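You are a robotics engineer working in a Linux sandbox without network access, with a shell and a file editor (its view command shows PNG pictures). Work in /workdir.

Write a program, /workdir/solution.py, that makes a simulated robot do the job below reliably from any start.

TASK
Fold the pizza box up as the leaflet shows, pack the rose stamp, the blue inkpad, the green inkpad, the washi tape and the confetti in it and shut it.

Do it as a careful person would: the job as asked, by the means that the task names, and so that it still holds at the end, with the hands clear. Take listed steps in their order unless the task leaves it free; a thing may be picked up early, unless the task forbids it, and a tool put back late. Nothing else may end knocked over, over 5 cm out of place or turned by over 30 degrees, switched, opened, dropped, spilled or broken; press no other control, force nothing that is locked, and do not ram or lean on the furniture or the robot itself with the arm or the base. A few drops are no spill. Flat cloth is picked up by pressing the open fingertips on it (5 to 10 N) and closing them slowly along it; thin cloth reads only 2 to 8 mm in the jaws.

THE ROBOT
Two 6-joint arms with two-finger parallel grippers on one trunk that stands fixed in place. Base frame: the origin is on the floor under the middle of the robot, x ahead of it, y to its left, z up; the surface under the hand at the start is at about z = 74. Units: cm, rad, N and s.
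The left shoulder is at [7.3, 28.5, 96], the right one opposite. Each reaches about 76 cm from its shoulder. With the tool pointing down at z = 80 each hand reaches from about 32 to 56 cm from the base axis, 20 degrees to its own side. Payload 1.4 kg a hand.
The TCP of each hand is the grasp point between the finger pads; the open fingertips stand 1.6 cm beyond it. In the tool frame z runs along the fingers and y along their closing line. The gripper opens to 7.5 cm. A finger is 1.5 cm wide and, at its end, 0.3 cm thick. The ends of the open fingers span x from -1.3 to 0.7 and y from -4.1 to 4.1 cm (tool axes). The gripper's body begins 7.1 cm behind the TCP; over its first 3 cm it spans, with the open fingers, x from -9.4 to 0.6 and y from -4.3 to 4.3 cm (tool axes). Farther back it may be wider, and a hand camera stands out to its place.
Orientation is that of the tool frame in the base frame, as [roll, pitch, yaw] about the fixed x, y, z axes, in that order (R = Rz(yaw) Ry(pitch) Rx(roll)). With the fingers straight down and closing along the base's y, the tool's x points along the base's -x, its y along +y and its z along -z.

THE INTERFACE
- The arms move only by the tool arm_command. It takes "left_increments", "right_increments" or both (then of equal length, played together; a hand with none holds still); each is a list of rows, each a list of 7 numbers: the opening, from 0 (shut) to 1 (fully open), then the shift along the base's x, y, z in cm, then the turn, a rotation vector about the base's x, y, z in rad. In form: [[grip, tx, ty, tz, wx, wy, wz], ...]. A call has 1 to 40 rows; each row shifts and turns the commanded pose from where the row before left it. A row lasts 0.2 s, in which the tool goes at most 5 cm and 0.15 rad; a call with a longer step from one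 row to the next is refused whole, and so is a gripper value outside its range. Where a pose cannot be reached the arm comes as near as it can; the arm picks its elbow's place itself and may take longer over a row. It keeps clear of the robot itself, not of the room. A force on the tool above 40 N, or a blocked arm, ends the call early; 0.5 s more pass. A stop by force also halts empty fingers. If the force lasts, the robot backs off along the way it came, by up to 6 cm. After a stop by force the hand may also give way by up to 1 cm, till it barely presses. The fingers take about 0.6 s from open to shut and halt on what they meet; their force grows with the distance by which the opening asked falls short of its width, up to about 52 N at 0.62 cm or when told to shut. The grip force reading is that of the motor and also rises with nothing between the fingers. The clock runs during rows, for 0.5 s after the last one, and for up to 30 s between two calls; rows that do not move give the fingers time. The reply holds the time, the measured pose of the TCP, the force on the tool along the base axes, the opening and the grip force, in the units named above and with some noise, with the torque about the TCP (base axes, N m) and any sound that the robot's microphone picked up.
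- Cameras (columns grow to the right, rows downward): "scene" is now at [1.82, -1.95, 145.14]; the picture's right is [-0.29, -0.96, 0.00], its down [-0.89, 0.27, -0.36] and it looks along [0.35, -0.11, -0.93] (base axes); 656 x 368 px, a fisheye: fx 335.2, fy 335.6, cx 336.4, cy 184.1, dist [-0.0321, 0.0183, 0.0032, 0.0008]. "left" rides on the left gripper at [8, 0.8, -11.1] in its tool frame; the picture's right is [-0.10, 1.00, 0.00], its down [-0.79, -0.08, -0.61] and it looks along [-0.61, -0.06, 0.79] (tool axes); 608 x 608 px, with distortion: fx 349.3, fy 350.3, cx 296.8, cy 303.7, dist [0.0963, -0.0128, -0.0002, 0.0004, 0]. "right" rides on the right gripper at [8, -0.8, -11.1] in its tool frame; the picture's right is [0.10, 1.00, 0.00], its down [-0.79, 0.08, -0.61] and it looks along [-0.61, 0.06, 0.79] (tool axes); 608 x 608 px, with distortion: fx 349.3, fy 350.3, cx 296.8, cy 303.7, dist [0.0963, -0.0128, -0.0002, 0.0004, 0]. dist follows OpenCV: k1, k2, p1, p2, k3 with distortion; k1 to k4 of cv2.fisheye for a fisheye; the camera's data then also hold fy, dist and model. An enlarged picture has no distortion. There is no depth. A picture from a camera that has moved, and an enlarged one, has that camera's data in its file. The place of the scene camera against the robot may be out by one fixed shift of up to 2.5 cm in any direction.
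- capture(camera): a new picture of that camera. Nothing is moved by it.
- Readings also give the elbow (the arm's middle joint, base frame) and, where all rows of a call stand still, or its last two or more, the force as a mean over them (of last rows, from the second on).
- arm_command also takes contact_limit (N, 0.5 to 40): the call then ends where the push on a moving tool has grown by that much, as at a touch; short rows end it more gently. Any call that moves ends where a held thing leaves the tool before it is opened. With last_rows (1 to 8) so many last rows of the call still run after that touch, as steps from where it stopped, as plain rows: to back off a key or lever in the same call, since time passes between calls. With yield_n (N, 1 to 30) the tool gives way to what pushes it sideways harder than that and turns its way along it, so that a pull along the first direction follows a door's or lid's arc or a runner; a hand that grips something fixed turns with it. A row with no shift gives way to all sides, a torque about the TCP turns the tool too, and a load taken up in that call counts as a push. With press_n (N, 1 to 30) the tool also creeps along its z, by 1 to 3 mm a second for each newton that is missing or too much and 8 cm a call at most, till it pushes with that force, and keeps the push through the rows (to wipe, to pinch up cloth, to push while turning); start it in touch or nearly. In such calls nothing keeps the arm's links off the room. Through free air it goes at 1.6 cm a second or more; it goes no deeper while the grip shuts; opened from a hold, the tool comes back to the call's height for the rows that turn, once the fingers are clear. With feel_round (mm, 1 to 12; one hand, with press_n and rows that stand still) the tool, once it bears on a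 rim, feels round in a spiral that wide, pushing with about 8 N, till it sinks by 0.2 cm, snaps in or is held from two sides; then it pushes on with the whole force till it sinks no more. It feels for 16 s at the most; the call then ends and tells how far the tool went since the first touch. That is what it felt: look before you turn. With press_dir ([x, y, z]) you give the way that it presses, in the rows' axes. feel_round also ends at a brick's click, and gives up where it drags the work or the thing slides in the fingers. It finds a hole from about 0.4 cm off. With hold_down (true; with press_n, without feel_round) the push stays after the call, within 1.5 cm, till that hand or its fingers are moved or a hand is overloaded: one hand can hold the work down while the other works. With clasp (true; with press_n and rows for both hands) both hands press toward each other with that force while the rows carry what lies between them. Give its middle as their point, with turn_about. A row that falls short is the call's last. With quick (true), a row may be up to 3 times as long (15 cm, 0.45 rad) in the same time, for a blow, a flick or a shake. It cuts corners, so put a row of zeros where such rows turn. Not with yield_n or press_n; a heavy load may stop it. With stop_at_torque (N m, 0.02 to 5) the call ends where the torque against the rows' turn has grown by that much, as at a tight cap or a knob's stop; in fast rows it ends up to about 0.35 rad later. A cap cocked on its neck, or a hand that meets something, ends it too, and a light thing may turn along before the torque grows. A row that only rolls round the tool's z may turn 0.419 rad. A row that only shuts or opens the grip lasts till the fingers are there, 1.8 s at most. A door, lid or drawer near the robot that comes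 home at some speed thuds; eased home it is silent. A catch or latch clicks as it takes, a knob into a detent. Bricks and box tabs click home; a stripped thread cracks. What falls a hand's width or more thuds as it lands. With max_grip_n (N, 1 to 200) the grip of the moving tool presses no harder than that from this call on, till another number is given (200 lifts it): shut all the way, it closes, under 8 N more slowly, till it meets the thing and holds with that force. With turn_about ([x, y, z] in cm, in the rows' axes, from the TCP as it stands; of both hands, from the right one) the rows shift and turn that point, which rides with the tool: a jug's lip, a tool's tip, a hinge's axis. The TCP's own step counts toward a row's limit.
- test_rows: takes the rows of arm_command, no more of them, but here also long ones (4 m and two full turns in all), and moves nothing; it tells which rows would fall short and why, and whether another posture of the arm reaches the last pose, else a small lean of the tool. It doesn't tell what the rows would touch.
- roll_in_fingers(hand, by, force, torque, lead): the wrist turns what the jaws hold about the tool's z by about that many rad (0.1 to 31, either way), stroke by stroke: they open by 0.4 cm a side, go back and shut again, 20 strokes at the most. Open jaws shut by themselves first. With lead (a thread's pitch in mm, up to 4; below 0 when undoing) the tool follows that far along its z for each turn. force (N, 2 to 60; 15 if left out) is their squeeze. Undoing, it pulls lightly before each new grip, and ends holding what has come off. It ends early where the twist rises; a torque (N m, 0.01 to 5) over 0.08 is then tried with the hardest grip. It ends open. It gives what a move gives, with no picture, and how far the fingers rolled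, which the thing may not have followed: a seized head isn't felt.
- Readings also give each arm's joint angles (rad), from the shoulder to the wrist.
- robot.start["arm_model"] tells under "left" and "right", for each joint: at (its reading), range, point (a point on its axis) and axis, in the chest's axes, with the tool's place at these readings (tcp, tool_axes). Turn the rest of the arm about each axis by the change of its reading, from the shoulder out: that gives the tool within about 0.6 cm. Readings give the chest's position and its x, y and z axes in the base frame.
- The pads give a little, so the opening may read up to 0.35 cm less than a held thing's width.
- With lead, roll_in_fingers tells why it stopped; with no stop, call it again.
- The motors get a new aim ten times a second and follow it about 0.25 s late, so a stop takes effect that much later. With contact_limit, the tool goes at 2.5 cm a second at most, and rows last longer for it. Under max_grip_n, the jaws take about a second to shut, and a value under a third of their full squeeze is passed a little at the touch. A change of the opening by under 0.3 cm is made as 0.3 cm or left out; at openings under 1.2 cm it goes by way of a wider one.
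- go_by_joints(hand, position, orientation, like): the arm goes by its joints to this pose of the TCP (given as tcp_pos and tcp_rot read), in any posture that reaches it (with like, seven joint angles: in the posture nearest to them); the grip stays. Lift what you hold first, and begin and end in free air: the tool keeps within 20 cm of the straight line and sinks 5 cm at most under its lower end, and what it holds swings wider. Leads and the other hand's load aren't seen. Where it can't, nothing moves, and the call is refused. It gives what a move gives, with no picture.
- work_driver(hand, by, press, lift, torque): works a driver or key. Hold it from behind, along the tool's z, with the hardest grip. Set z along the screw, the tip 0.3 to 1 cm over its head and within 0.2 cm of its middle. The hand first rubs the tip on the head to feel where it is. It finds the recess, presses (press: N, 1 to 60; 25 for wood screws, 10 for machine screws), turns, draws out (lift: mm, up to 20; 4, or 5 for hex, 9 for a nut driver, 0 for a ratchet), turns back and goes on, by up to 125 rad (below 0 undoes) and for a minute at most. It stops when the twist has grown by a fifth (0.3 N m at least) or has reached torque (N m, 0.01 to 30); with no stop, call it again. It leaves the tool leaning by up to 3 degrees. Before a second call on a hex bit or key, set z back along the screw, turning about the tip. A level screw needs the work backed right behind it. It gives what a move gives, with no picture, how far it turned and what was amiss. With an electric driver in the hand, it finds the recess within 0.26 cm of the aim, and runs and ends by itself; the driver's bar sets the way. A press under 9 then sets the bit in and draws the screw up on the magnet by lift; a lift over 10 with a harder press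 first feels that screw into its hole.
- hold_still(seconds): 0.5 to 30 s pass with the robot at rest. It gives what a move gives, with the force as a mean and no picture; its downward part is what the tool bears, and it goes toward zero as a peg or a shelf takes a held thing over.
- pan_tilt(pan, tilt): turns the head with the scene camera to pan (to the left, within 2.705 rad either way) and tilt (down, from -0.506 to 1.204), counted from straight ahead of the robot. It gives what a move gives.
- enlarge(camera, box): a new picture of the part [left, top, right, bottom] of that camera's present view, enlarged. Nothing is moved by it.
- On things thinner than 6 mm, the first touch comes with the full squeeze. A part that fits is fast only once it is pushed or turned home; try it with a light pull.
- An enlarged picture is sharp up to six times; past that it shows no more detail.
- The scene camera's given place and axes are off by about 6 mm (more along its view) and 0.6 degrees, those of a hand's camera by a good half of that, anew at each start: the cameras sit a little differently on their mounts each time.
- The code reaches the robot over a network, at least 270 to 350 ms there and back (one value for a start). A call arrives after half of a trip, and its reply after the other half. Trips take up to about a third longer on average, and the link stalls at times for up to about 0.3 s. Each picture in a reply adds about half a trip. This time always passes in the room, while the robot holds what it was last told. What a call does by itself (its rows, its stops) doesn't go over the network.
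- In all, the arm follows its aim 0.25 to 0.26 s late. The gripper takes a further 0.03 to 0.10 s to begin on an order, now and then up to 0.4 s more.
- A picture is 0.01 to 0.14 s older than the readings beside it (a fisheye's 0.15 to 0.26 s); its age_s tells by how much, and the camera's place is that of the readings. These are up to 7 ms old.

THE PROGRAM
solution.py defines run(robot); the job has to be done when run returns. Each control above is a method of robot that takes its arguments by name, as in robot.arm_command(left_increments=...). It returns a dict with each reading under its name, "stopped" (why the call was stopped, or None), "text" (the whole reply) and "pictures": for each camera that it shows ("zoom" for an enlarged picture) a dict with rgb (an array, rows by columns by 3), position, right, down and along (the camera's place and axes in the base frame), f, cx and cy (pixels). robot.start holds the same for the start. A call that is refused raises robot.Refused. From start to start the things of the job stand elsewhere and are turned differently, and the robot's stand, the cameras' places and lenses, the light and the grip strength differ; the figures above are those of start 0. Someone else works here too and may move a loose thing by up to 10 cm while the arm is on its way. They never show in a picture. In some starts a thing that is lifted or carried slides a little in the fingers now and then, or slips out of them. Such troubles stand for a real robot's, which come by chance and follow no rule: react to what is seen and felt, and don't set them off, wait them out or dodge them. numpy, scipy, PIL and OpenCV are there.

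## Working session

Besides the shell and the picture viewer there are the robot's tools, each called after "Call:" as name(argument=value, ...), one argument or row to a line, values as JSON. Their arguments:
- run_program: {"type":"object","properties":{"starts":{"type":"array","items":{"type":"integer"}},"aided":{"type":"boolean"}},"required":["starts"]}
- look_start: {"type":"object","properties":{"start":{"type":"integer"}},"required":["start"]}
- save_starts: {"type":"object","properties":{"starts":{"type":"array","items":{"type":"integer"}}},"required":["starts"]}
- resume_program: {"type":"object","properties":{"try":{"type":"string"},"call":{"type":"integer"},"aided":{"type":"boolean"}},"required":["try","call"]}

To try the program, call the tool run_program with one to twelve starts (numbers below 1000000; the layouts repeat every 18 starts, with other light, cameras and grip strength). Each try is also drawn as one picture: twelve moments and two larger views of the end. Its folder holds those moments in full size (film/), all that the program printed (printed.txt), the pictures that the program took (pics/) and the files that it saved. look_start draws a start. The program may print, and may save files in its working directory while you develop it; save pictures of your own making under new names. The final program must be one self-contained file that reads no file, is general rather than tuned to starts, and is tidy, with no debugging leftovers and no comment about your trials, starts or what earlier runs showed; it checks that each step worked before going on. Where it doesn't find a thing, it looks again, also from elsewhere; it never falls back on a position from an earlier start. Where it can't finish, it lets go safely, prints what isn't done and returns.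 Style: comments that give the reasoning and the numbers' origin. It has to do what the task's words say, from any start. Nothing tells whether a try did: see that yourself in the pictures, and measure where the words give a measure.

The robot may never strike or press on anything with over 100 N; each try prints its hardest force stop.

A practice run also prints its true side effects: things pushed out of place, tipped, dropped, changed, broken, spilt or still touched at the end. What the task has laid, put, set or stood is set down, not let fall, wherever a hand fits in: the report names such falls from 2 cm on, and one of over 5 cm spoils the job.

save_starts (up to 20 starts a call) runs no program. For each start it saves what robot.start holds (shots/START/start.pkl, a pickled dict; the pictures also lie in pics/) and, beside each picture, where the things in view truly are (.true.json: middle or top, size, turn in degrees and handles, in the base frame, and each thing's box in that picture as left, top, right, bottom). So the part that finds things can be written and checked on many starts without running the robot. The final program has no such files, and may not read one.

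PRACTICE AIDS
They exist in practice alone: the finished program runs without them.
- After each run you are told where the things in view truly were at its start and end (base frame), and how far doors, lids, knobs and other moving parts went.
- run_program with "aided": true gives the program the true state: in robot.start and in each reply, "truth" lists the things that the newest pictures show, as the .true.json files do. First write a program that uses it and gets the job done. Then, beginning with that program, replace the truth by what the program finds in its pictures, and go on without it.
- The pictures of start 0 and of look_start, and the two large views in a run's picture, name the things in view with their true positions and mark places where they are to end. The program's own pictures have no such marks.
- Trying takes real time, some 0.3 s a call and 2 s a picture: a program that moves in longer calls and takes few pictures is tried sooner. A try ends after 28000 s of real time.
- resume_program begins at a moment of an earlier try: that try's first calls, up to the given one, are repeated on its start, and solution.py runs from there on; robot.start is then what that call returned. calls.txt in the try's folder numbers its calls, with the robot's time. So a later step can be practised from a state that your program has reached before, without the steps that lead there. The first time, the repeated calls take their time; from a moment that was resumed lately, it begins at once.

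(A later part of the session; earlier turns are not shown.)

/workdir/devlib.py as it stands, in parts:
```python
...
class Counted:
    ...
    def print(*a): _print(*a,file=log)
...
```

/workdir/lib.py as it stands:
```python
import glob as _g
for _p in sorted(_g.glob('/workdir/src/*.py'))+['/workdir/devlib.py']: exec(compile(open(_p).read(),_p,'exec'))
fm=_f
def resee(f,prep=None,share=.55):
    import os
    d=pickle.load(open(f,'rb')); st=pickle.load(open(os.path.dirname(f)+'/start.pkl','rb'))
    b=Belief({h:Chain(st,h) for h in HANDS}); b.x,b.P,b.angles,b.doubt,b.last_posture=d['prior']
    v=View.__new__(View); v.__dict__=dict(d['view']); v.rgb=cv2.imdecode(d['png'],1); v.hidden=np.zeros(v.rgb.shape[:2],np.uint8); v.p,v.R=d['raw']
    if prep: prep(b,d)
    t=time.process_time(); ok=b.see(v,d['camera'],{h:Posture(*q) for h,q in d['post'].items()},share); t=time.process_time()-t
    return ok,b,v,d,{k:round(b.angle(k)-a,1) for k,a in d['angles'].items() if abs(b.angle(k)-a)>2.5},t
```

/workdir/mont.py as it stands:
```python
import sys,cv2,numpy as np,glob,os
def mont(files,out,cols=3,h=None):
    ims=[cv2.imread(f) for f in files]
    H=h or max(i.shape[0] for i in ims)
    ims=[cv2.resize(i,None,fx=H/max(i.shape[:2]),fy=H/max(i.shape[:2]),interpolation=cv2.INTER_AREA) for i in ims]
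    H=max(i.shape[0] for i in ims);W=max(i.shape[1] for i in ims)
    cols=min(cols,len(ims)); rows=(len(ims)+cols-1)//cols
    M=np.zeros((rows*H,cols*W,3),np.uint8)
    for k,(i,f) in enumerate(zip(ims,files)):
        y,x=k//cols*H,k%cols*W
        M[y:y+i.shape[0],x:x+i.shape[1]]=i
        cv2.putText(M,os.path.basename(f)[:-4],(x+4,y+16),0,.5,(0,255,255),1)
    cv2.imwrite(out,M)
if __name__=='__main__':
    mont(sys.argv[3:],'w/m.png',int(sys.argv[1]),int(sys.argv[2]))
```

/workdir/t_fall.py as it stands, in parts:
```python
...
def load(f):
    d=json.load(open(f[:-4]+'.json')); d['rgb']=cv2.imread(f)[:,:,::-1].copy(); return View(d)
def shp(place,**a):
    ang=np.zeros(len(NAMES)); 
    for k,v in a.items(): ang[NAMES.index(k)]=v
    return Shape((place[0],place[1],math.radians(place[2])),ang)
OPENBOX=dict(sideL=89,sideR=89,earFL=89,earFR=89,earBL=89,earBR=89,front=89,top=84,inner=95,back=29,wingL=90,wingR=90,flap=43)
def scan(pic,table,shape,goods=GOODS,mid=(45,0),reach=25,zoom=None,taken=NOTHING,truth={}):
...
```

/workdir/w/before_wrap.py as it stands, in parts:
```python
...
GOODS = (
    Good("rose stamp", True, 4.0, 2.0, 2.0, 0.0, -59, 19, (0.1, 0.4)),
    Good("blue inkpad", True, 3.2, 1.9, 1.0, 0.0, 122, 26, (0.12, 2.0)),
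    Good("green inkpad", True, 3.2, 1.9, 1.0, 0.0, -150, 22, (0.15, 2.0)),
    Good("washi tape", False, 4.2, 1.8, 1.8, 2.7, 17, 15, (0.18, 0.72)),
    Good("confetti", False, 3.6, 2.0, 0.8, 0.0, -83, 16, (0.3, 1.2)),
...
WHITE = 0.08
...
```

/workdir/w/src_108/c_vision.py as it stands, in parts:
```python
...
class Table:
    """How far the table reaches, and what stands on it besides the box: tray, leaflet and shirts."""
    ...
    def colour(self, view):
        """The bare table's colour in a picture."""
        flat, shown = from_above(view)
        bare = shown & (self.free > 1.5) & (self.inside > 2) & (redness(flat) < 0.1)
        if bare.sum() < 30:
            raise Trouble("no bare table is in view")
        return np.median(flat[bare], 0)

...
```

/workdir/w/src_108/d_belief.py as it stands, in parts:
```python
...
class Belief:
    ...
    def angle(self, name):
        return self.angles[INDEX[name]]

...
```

```bash
cd /workdir; for R in runs/111_start*; do echo == $R; grep -v "RESYNC\|touch\| stock \|see#" $R/log.txt | sed 's/ |.*//' | cut -c1-170 | awk '!s[$0]++'; done
```

```text
== runs/111_start124
63/34 sight [-0.1 -0 0] 3 0.95
72/39 sight [0.5 0.2 0] 6 0.93
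77/41 grip 3.96
flip rose stamp 45 -60 [ 34.6  -12.99  74.3 ]
102/53 sight [-0.2 0.4 0] 0 0.91
110/58 sight [-0.2 0.5 0] 0 0.89
115/60 grip 3.96
flip rose stamp 45 -50 [36.88 -4.4  74.3 ]
     rose stamp truth [36.0, -7.2, 75.0] 1.0 tilt 180 seen ('[36.56 -7.41 74]', 0, 0.54, True, 2.0)
132/71 plan rose stamp left 24 [24 [-0.3 3] 1.57] [0.69 1.57] 0.34
142/73 sight [-0.1 0.2 0] 0 0.54
151/78 sight [-0.2 0.5 0] 3 0.54
159/80 grip 4.26
169/87 down [-0.67 0.3 -0.31] 4.26
     rose stamp truth [41.9, 19.5, 75.2] 1.0 tilt 180 seen None
trying again: the rose stamp is not to be seen
Traceback (most recent call last):
  File "solution.py", line 2666, in run
    try: f(robot)
         ~^^^^^^^
  File "solution.py", line 2709, in run
    j.find_blank(); j.see_through(j.pack); print('END')
                    ~~~~~~~~~~~~~^^^^^^^^
  File "solution.py", line 2540, in see_through
    return step()
  File "solution.py", line 2490, in pack
    raise GiveUp(f"the {good.name} can't be packed")
<run_path>.GiveUp: the rose stamp can't be packed

== runs/111_start126
58/34 sight [-1.3 -0.3 0] 6 0.93
66/39 sight [-0.4 -0.1 0] 6 0.95
71/41 grip 3.98
flip rose stamp 45 -60 [39.72 -9.11 74.3 ]
     rose stamp truth [40.1, -8.3, 76.2] -179.0 tilt 90 seen ('[40.33 -8.72 74]', 174, 0.47, True, 4.0)
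96/54 sight [-0.3 0.3 0] 3 0.89
104/59 sight [-0.3 0.3 0] 3 0.89
110/61 grip 3.98
flip rose stamp 45 -60 [ 38.62 -12.93  74.3 ]
130/77 plan rose stamp right 24 [24 [-0.3 3] -1.57] [0.51 3.67] 0.25
139/79 sight [-0.3 0.2 0] 30 0.96
147/84 sight [-0.5 0.1 0] 30 0.95
152/86 grip 3.98
160/91 down [-0.15 -0.04 -0.2] 3.98
177/101 sight [-0.6 -0.3 0] 87 0.84
185/106 sight [-0.2 -0.2 0] 87 0.82
190/108 grip 3.16
flip blue inkpad 45 -60 [ 44.69 -19.35  74.3 ]
     blue inkpad truth [45.4, -19.7, 76.0] 31.0 tilt 90 seen ('[45.5 -19.8 74.4]', 54, 0.74, False, 1.9)
212/124 plan blue inkpad right 24 [24 [-4.9 2.5] 0] [0.58 2.51] 0.12
220/126 sight [-0.4 -0.2 0] 42 0.77
228/131 sight [-0.2 -0.3 0] 45 0.76
232/133 grip 3.39
  STOP in move:1057 < set_down:2442 < bring_in:2468 < bring_in:2692 rows 4 tip [26.91 6.27 78.5] z [-0 -0.01 -1] F [0.1, 0.0, 0.5] q [1.17 0.7 1.58 0.83 1.56 -1.74] call 
255/141 down [-0.57 -0.09 -0.33] 3.35
trying again: a pose is out of reach
     blue inkpad truth [45.6, -19.8, 76.0] 31.0 tilt 90 seen ('[45.4 -19.9 74.4]', 54, 0.74, False, 1.9)
263/149 plan blue inkpad right 24 [24 [-4.9 2.5] 0] [0.57 2.51] 0.11
270/151 sight [-0.5 -0.3 0] 45 0.76
278/156 sight [-0.3 -0.3 0] 45 0.77
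283/158 grip 3.35
  STOP in move:1057 < set_down:2442 < bring_in:2468 < bring_in:2692 rows 4 tip [26.59 6.35 78.76] z [-0.01 -0 -1] F [-0.1, 1.2, -0.2] q [1.17 0.7 1.58 0.84 1.55 -1.73] ca
305/166 down [-0.46 -0.33 -0.35] 3.35
     blue inkpad truth [45.7, -20.0, 76.0] 32.0 tilt 90 seen ('[45.4 -20.2 74.4]', 54, 0.75, False, 1.9)
313/174 plan blue inkpad right 24 [24 [-4.9 3.2] 0] [0.52 2.51] 0.06
321/176 sight [-0.5 -0.2 0] 45 0.77
329/181 sight [-0.3 -0.2 0] 45 0.76
334/183 grip 3.35
  STOP in move:1057 < set_down:2443 < bring_in:2468 < bring_in:2692 rows 5 tip [26.91 6.94 75.74] z [0 -0.01 -1] F [0.5, 1.2, 0.2] q [1.18 0.78 1.57 0.77 1.56 -1.73] call
360/192 down [-0.48 -0.2 -0.2] 3.35
     blue inkpad truth [46.0, -20.0, 76.0] 34.0 tilt 90 seen ('[45.7 -20.2 74.4]', 54, 0.76, False, 1.9)
369/201 plan blue inkpad right -12 [-12 [-4.9 2.5] -1.57] [0.27 2.51] 0.05
377/203 sight [-0.8 -0 0] 75 0.52
385/208 sight [-0.7 -0 0] 78 0.52
390/210 grip 3.47
400/216 down [-0.05 0.08 0.35] 3.47
     blue inkpad truth [27.1, 6.8, 75.8] 119.0 tilt 90 seen ('[26.95 6.58 74.16]', 114, 0.65, True, 3.2)
418/227 sight [-0.8 0.2 0] 6 0.78
425/232 sight [-0.8 0.2 0] 6 0.78
431/234 grip 3.16
flip green inkpad 45 -60 [ 40.31 -19.53  74.3 ]
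     blue inkpad truth [26.8, 6.3, 75.8] 118.0 tilt 90 seen ('[26.65 6.08 74.16]', 114, 0.64, True, 3.2)
     green inkpad truth [41.4, -20.0, 76.0] 122.0 tilt 90 seen ('[41.1 -20.2 74.4]', 51, 0.7, False, 1.9)
462/253 sight [0.7 -1.1 0] 54 0.67
470/258 sight [0.6 -1 0] 54 0.67
475/260 grip 3.39
flip green inkpad 45 -60 [ 39.62 -16.91  74.3 ]
     blue inkpad truth [26.6, 6.2, 75.9] 117.0 tilt 90 seen ('[26.55 5.88 74.16]', 114, 0.63, True, 3.2)
     green inkpad truth [40.6, -15.4, 75.6] -81.0 tilt 30 seen ('[40.5 -15.6 74]', 12, 0.81, False, 1.9)
496/277 plan green inkpad left 24 [24 [-2.1 -2.3] 1.57] [0.2 1.78] 0.07
509/279 sight [-0.1 -1.2 0] 9 0.64
trying again: the left hand met no surface where it should have
     blue inkpad truth [26.6, 6.2, 75.9] 117.0 tilt 90 seen ('[26.55 5.88 74.16]', 114, 0.64, True, 3.2)
     green inkpad truth [40.4, -15.3, 75.5] -87.0 tilt 25 seen ('[40.3 -15.6 74]', 6, 0.66, False, 1.9)
526/291 plan green inkpad left 24 [24 [-2.1 -2.3] 1.57] [0.16 1.68] 0.07
538/293 sight [-0.2 -1.2 0] 3 0.66
546/298 sight [-0.4 -0 0] 3 0.76
551/300 grip 3.16
559/305 down [-0.39 0.37 -0.4] 3.16
     blue inkpad truth [26.6, 6.2, 75.8] 117.0 tilt 90 seen ('[26.65 5.88 74.16]', 114, 0.64, True, 3.2)
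577/316 sight [-0.9 0.3 0] 0 0.83
584/321 sight [-0.9 0.4 0] 0 0.83
589/323 grip 4.1
flip washi tape 45 -60 [ 36.72 -11.7   74.3 ]
     blue inkpad truth [26.7, 6.2, 75.8] 117.0 tilt 90 seen ('[26.65 5.88 74.16]', 114, 0.64, True, 3.2)
     washi tape truth [36.9, -10.7, 76.4] 31.0 tilt 90 seen ('[36.83 -11.13 74]', 33, 0.49, True, 4.2)
603/335 plan washi tape right 24 [24 [2.7 -3.1] -1.57] [0.32 5.29] 0.04
615/337 sight [-0.5 0.4 0] 39 0.53
623/342 sight [-0.5 0.3 0] 36 0.54
628/344 grip 4.02
641/351 down [0.02 -0.15 0.27] 4.02
trying again: test: put back
     washi tape truth [36.9, -10.8, 76.3] 36.0 tilt 90 seen ('[36.83 -11.13 74]', 42, 0.5, True, 4.2)
651/361 plan washi tape right 24 [24 [2.7 -3.1] -1.57] [0.19 3.87] 0.04
660/363 sight [-1.2 -0.7 0] 42 0.7
669/368 sight [-1.4 -0.9 0] 42 0.69
675/370 grip 1.79
683/375 down [0 0.22 -0.09] 1.79
     blue inkpad truth [26.7, 6.2, 75.8] 118.0 tilt 90 seen ('[26.55 5.88 74.16]', 117, 0.63, True, 3.2)
     washi tape truth [32.4, -0.2, 76.4] -110.0 tilt 90 seen ('[32.36 -0.54 74.16]', 69, 0.5, True, 4.2)
703/387 sight [-0.4 -0.5 0] 0 0.81
711/392 sight [-0.3 -0 0] 0 0.83
716/394 grip 3.47
flip confetti 45 -60 [ 46.74 -21.5   74.3 ]
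732/406 plan confetti right -12 [-12 [4.8 3.3] 3.14] [0.42 1.57] 0.14
741/408 sight [-0.6 0.2 0] 0 0.93
748/413 sight [-0.8 0.2 0] 0 0.9
753/415 grip 3.47
762/420 down [0.08 -0.01 0.45] 3.47
     washi tape truth [32.4, -0.2, 76.4] -110.0 tilt 90 seen ('[32.26 -0.54 74.16]', 69, 0.51, True, 4.2)
END
== runs/111_start137
62/34 sight [-0.1 -1.6 0] 87 0.89
69/39 sight [0.2 -0.7 0] 87 0.9
74/41 grip 3.95
flip rose stamp 45 -60 [38.58 -3.14 74.3 ]
99/53 sight [-0.7 0.6 0] 27 0.68
107/58 sight [-0.7 0.5 0] 27 0.67
112/60 grip 3.95
flip rose stamp 45 -60 [38.46 -6.93 74.3 ]
     rose stamp truth [37.8, -5.9, 76.2] 87.0 tilt 90 seen ('[39.6 -6.4 74]', 78, 0.4, False, 2.0)
128/71 plan rose stamp right 24 [24 [-0.3 3] -1.57] [0.69 4.5] 0.34
138/73 sight [-0.7 1.8 0] 0 0.62
146/78 sight [-0.7 1.8 0] 87 0.64
152/80 grip 1.79
161/85 down [-0.42 -0.37 -0.09] 1.79
trying again: the right hand can't reach [33.5 12.1 82.2]
     rose stamp truth [37.8, -7.6, 76.3] -90.0 tilt 90 seen ('[41.67 -8.76 74]', 75, 0.47, True, 2.0)
170/94 plan rose stamp right 24 [24 [-0.3 3] -1.57] [0.68 4.45] 0.34
trying again: the rose stamp is no longer where it was
     rose stamp truth [37.8, -7.6, 76.3] -90.0 tilt 90 seen ('[41.77 -8.66 74]', 75, 0.47, True, 2.0)
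184/102 plan rose stamp right 24 [24 [-0.3 3] -1.57] [0.68 4.45] 0.34
199/110 plan rose stamp right 24 [24 [-0.3 3] -1.57] [0.68 4.45] 0.34
213/118 plan rose stamp right 24 [24 [-0.3 3] -1.57] [0.68 4.45] 0.34
228/126 plan rose stamp right 24 [24 [-0.3 3] -1.57] [0.68 4.45] 0.34
Traceback (most recent call last):
  File "solution.py", line 2666, in run
    try: f(robot)
         ~^^^^^^^
  File "solution.py", line 2709, in run
    j.find_blank(); j.see_through(j.pack); print('END')
                    ~~~~~~~~~~~~~^^^^^^^^
  File "solution.py", line 2540, in see_through
    return step()
  File "solution.py", line 2490, in pack
    raise GiveUp(f"the {good.name} can't be packed")
<run_path>.GiveUp: the rose stamp can't be packed
```

```bash
cd /workdir && grep " stock \|RESYNC\|STOP" runs/111_start124/log.txt | cut -c1-230 | head -20; ls runs/111_start124/pics | grep png | tr '\n' ' '; echo; ls runs/111_start137/pics | grep png | tr '\n' ' '
```

```text
0/0 RESYNC left [0 0 0 0 0 0] [0 0 0 0 0 0] True |  [42.8 14.5 0] z74.1
0/0 RESYNC right [0 0 0 0 0 0] [0 0 0 0 0 0] True |  [42.8 14.5 0] z74.1
54/31 stock [rose  [50.2 -10.9] 0.94 0] [blue  [57.5 -10.7] 0.91 0] [green [57.5 -18] 0.9 0] [washi [50.2 -18] 0.81 0] [confe [42.9 -14.2] 0.94 0] |  [42.8 14.5 0] z74.1
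92/50 stock [rose  [34.8 -9.1] 0.96 0] [blue  [57.5 -10.7] 0.91 0] [green [57.5 -18] 0.9 0] [washi [50.2 -18] 0.8 0] [confe [42.8 -14.2] 0.93 0] |  [42.8 14.5 0] z74.1
132/70 stock [blue  [57.5 -10.7] 0.9 0] [green [57.5 -18] 0.9 0] [washi [50.2 -18] 0.81 0] [confe [43.9 -13.8] 0.93 0] [rose  [36.56 -7.41] 0.54 2] |  [42.8 14.5 0] z74.1
179/95 stock [blue  [64.6 9.9] 0.88 0] [green [64.1 6.6] 0.9 0] [washi [57.2 7.1] 0.81 0] [confe [51.1 6.7] 0.93 0] |  [42.8 16.1 1] z74.1
253/119 stock [blue  [64.6 9.9] 0.89 0] [green [64.1 6.6] 0.9 0] [washi [57.2 7.1] 0.81 0] [confe [51.1 6.7] 0.93 0] |  [42.8 16.1 1] z74.1
327/143 stock [blue  [64.6 9.9] 0.89 0] [green [64.1 6.6] 0.9 0] [washi [57.2 7.1] 0.81 0] [confe [51.1 6.7] 0.93 0] |  [42.8 16.1 1] z74.1
401/167 stock [blue  [64.6 9.9] 0.88 0] [green [64.1 6.6] 0.9 0] [washi [57.2 7.1] 0.81 0] [confe [51.1 6.7] 0.93 0] |  [42.8 16.1 1] z74.1
475/191 stock [blue  [64.6 9.9] 0.89 0] [green [64.1 6.6] 0.9 0] [washi [57.2 7.1] 0.81 0] [confe [51.1 6.7] 0.93 0] |  [42.8 16.1 1] z74.1
548/215 stock [blue  [64.6 9.9] 0.89 0] [green [64.1 6.6] 0.9 0] [washi [57.2 7.1] 0.81 0] [confe [51.1 6.7] 0.93 0] |  [42.8 16.1 1] z74.1
000_left.png 000_right.png 000_scene.png 005_scene.png 006_zoom.png 007_scene.png 009_left.png 012_left.png 015_left.png 020_right.png 022_right.png 025_right.png 031_scene.png 032_zoom.png 033_scene.png 034_scene.png 036_zoom.png 037_scene.png 038_zoom.png 039_zoom.png 042_right.png 060_zoom.png 061_scene.png 062_zoom.png 063_zoom.png 066_right.png 084_zoom.png 085_scene.png 086_zoom.png 087_zoom.png 088_zoom.png 091_left.png 103_left.png 105_left.png 114_zoom.png 115_scene.png 116_zoom.png 117_zoom.png 118_zoom.png 121_right.png 125_left.png 129_right.png 133_left.png 137_right.png 140_left.png 144_zoom.png 145_scene.png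 146_zoom.png 147_zoom.png 148_zoom.png 150_right.png 154_left.png 157_right.png 161_left.png 165_right.png 168_left.png 172_zoom.png 173_scene.png 174_zoom.png 175_zoom.png 176_zoom.png 178_right.png 182_left.png 185_right.png 189_left.png 192_right.png 196_left.png 199_zoom.png 200_scene.png 201_zoom.png 202_zoom.png 203_zoom.png 205_right.png 208_left.png 212_right.png 215_left.png 219_right.png 222_left.png 225_zoom.png 226_scene.png 227_zoom.png 228_zoom.png 229_zoom.png 231_right.png 234_left.png 238_right.png 241_left.png 244_right.png 248_left.png 251_zoom.png 252_scene.png 253_zoom.png 254_zoom.png 255_zoom.png 
000_left.png 000_right.png 000_scene.png 005_scene.png 006_zoom.png 007_scene.png 009_left.png 012_left.png 015_left.png 020_right.png 022_right.png 025_right.png 031_scene.png 032_zoom.png 033_scene.png 034_scene.png 036_zoom.png 037_scene.png 038_zoom.png 039_zoom.png 042_right.png 060_zoom.png 061_scene.png 062_zoom.png 063_zoom.png 066_right.png 084_zoom.png 085_scene.png 086_zoom.png 087_zoom.png 088_zoom.png 091_right.png 111_zoom.png 112_scene.png 113_zoom.png 114_zoom.png 115_zoom.png 117_right.png 120_zoom.png 121_scene.png 122_zoom.png 123_zoom.png 124_zoom.png 126_right.png 129_zoom.png 130_scene.png 131_zoom.png 132_zoom.png 133_zoom.png 135_right.png 138_zoom.png 139_scene.png 140_zoom.png 141_zoom.png 142_zoom.png 144_right.png 147_zoom.png 148_scene.png 149_zoom.png 150_zoom.png 151_zoom.png 153_right.png 156_zoom.png 157_scene.png 158_zoom.png 159_zoom.png 160_zoom.png 
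```

View /workdir/runs/111_start124/film.png

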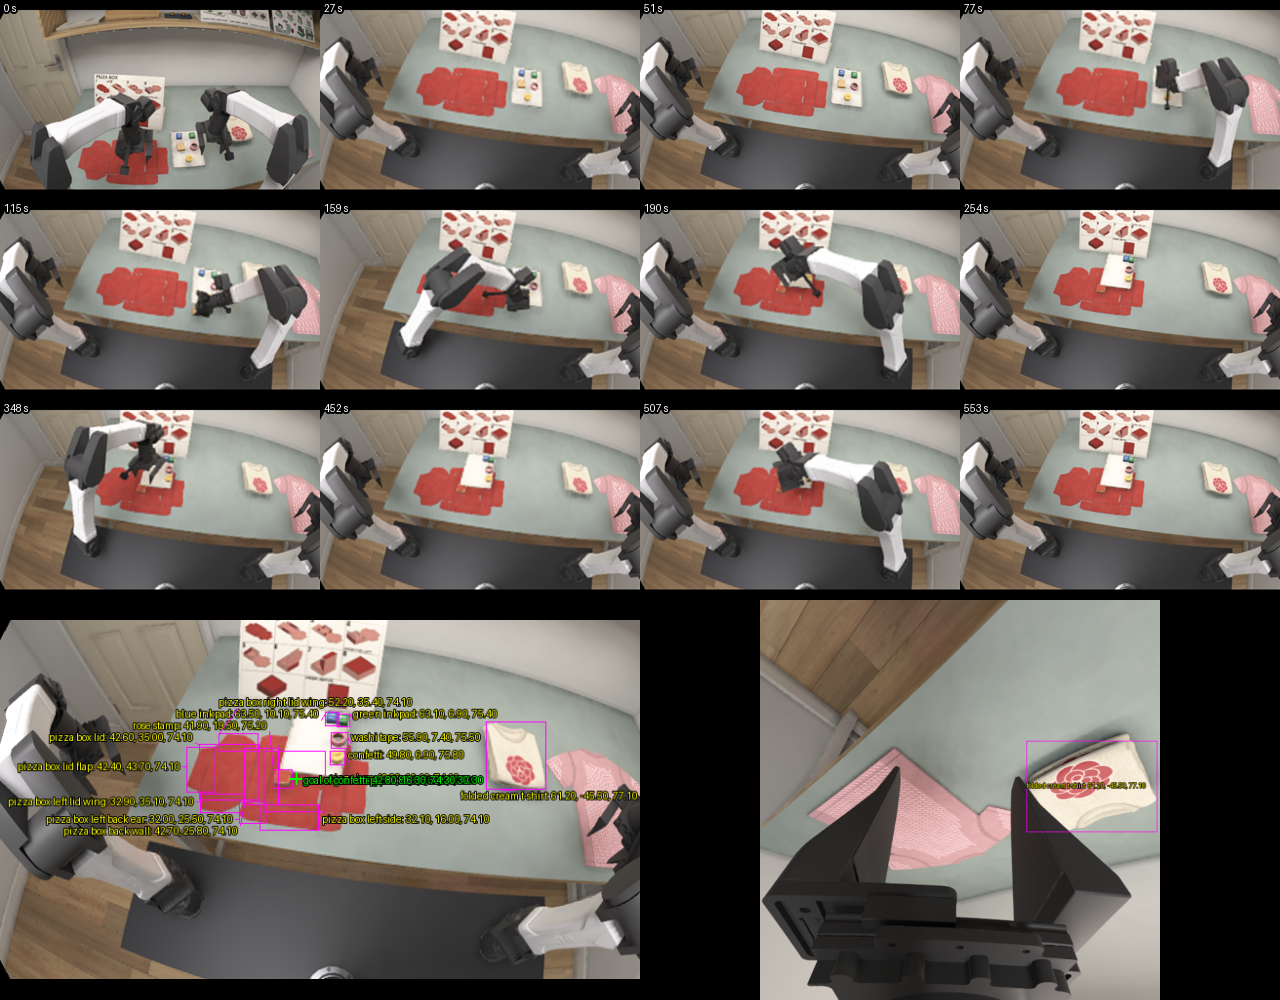

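```bash
cd /workdir && A=runs/111_start124/pics; B=runs/111_start137/pics; python mont.py 3 520 $A/087_zoom.png $A/117_zoom.png $A/121_right.png $B/087_zoom.png $B/114_zoom.png $B/117_right.png
```

```text
(no output)
```

View /workdir/w/m.png

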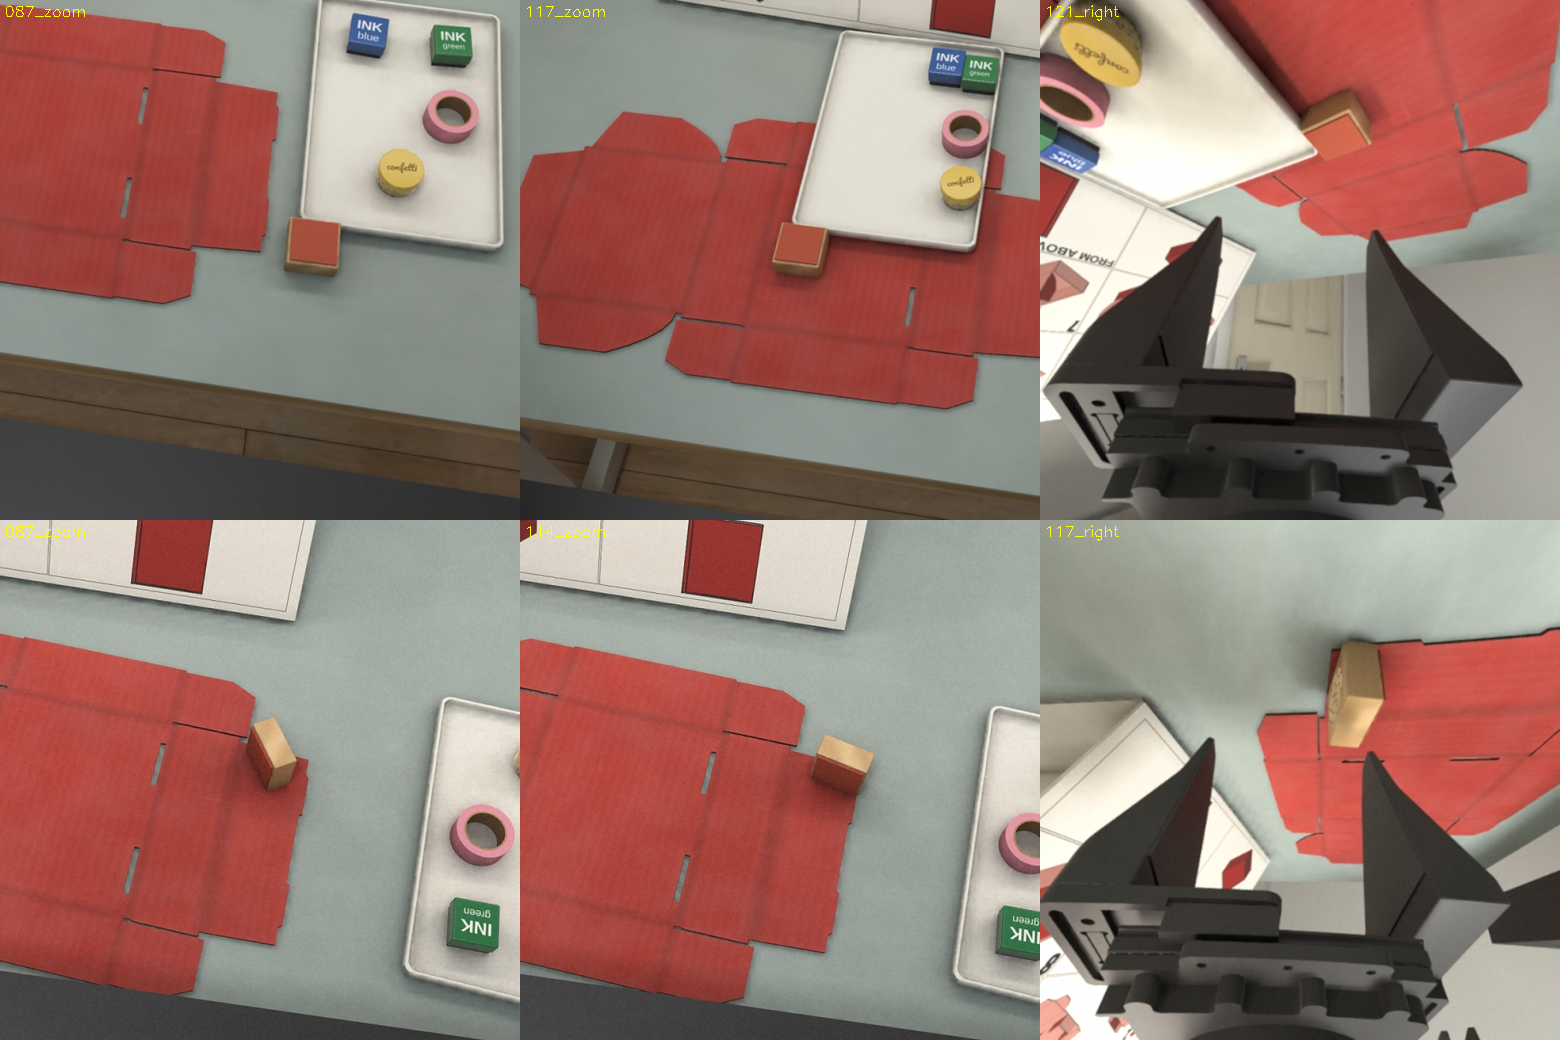

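```bash
cd /workdir && cat > t_fall2.py <<'E'
from t_fall import *
A='runs/111_start124/pics/'; B='runs/111_start137/pics/'
sA=shp((42.8,14.5,0)); tA=Table(load(A+'033_scene.png'),sA); sB=shp((33,9.3,-5)); tB=Table(load(B+'033_scene.png'),sB)
def tint(f,t,x,y):
    v=load(f); k=max(v.size)/520; c=v.rgb[int(y*k)-1:int(y*k)+2,int(x*k)-2:int(x*k)+3].reshape(-1,3).mean(0)/t.colour(v); r,g,b=np.log(c+.02); z=r-g-WHITE+1j*(b-g); print(f[-14:],x,y,fm(c),round(np.angle(z,deg=True)),round(abs(z),2))
if len(sys.argv)>1:
    tint(A+'087_zoom.png',tA,311,271); tint(A+'087_zoom.png',tA,311,243); tint(A+'117_zoom.png',tA,277,268); tint(A+'117_zoom.png',tA,277,272); tint(A+'117_zoom.png',tA,280,243); tint(A+'117_zoom.png',tA,200,243); tint(A+'121_right.png',tA,290,108); tint(A+'121_right.png',tA,320,112); tint(B+'114_zoom.png',tB,322,229); tint(B+'114_zoom.png',tB,320,258);tint(B+'087_zoom.png',tB,282,252)
G=GOODS[:1]
for f,t,s,T in ((A+'087_zoom',tA,sA,(36,-7.2,1,'head')),(A+'117_zoom',tA,sA,(41.9,19.5,1,'head')),(A+'121_right',tA,sA,(41.9,19.5,1,'head')),(A+'125_left',tA,sA,(41.9,19.5,1,'head')),(B+'087_zoom',tB,sB,(37.8,-5.9,87,'side')),(B+'091_right',tB,sB,(37.8,-5.9,87,'side')),(B+'114_zoom',tB,sB,(37.8,-7.6,-90,'side')),(B+'117_right',tB,sB,(37.8,-7.6,-90,'side'))):
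    print(f[-20:],end=''); scan(f+'.png',t,s,G,mid=T[:2],reach=6,truth={'rose':T})
P='runs/110_start126/pics/'; s=shp((31.7,3.2,-16)); t=Table(load(P+'033_scene.png'),s)
for p,T in (('104_zoom',(35.5,10.1,-149,'side')),('107_right',(35.5,10.1,-149,'side')),('168_zoom',(36.1,8.3,31,'up'))): print(p,end=''); scan(P+p+'.png',t,s,G,truth={'rose':T},reach=6,mid=T[:2])
P='runs/108_start128/pics/'; s=shp((39.1,7.5,-1),**OPENBOX); t=Table(load(P+'767_scene.png'),s)
print('empty box',end=''); scan(P+'569_zoom.png',t,s,G,mid=(39,9),reach=12)
print('empty box',end=''); scan(P+'571_right.png',t,s,G,mid=(39,9),reach=12)
print('up in box',end=''); scan(P+'768_zoom.png',t,s,G,mid=(39,9),reach=12)
E
python t_fall2.py 1
```

```text
s/087_zoom.png 311 271 [0.68 0.56 0.43] -67 0.27
s/087_zoom.png 311 243 [1.19 0.55 0.43] -19 0.71
s/117_zoom.png 277 268 [0.79 0.51 0.38] -40 0.44
s/117_zoom.png 277 272 [0.7 0.46 0.35] -40 0.42
s/117_zoom.png 280 243 [1.17 0.54 0.43] -18 0.71
s/117_zoom.png 200 243 [1.1 0.42 0.39] -5 0.86
/121_right.png 290 108 [0.7 0.42 0.28] -42 0.56
/121_right.png 320 112 [0.82 0.53 0.41] -36 0.43
s/114_zoom.png 322 229 [1.41 1.13 0.88] -60 0.28
s/114_zoom.png 320 258 [0.7 0.28 0.22] -16 0.83
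s/087_zoom.png 282 252 [0.81 0.55 0.4] -47 0.43
art124/pics/087_zoom  rose s 0.22/0.26 [36.9 -8] 3 | 0.58/0.67 [36.8 -7.9] 0 | 0.29/0.27 [35.7 -7.8] 96  T (36, -7.2, 1, 'head')
art124/pics/117_zoom  rose s 0.12/0.08 [43.1 18.6] 0 | 0.28/0.18 [43.3 18.7] 3 | 0.11/0.06 [41.2 18.1] 96  T (41.9, 19.5, 1, 'head')
rt124/pics/121_right  rose s 0.06/0.06 [41.6 17.9] 0 | 0.11/0.14 [41.8 19] 87 | 0.07/0.06 [40.7 16.6] 117  T (41.9, 19.5, 1, 'head')
art124/pics/125_left  rose s 0.10/0.07 [41.6 20.1] 3 | 0.26/0.22 [41.5 20.1] 3 | 0.04/0.08 [39.9 20] 90  T (41.9, 19.5, 1, 'head')
art137/pics/087_zoom  rose s 0.41/0.42 [42.5 -4.6] 78 | 0.35/0.37 [43.9 -5.7] 30 | 0.49/0.52 [41.5 -4.4] 24  T (37.8, -5.9, 87, 'side')
rt137/pics/091_right  rose s 0.64/0.69 [38.5 -3.2] 24 | 0.47/0.61 [39 0.4] 87 | 0.75/0.79 [38 -4.8] 30  T (37.8, -5.9, 87, 'side')
art137/pics/114_zoom  rose s 0.39/0.39 [42.2 -6.4] 12 | 0.30/0.58 [44.5 -6.8] 75 | 0.45/0.46 [41.6 -6.1] 63  T (37.8, -7.6, -90, 'side')
rt137/pics/117_right  rose s 0.54/0.68 [38 -3.4] 3 | 0.35/0.49 [37.6 -0.4] 6 | 0.80/0.93 [38 -6.3] 72  T (37.8, -7.6, -90, 'side')
104_zoom  rose s 0.37/0.38 [36.5 11.2] 15 | 0.22/0.24 [39.4 13.7] 18 | 0.54/0.57 [35.6 11.3] 24  T (35.5, 10.1, -149, 'side')
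107_right  rose s 0.30/0.32 [35.1 12.3] 66 | 0.28/0.33 [35.3 13.9] 48 | 0.37/0.42 [34.9 12] 39  T (35.5, 10.1, -149, 'side')
168_zoom  rose s 0.75/0.79 [36.2 9.5] 27 | 0.42/0.48 [39.1 10.7] 18 | 0.81/0.86 [35.8 9.4] 117  T (36.1, 8.3, 31, 'up')
empty box  rose s 0.08/0.03 [50.6 10.8] 39 | 0.10/0.07 [48.7 11.6] 87 | 0.10/0.02 [49.2 2.1] 69  T 
empty box  rose s 0.58/0.52 [26.3 2.3] 48 | 0.38/0.40 [25.8 4.8] 39 | 0.70/0.54 [28.7 0.3] 111  T 
up in box  rose s 0.76/0.74 [40.3 9.6] 3 | 0.48/0.50 [43.4 10] 12 | 0.81/0.86 [39.9 9.5] 90  T 
```

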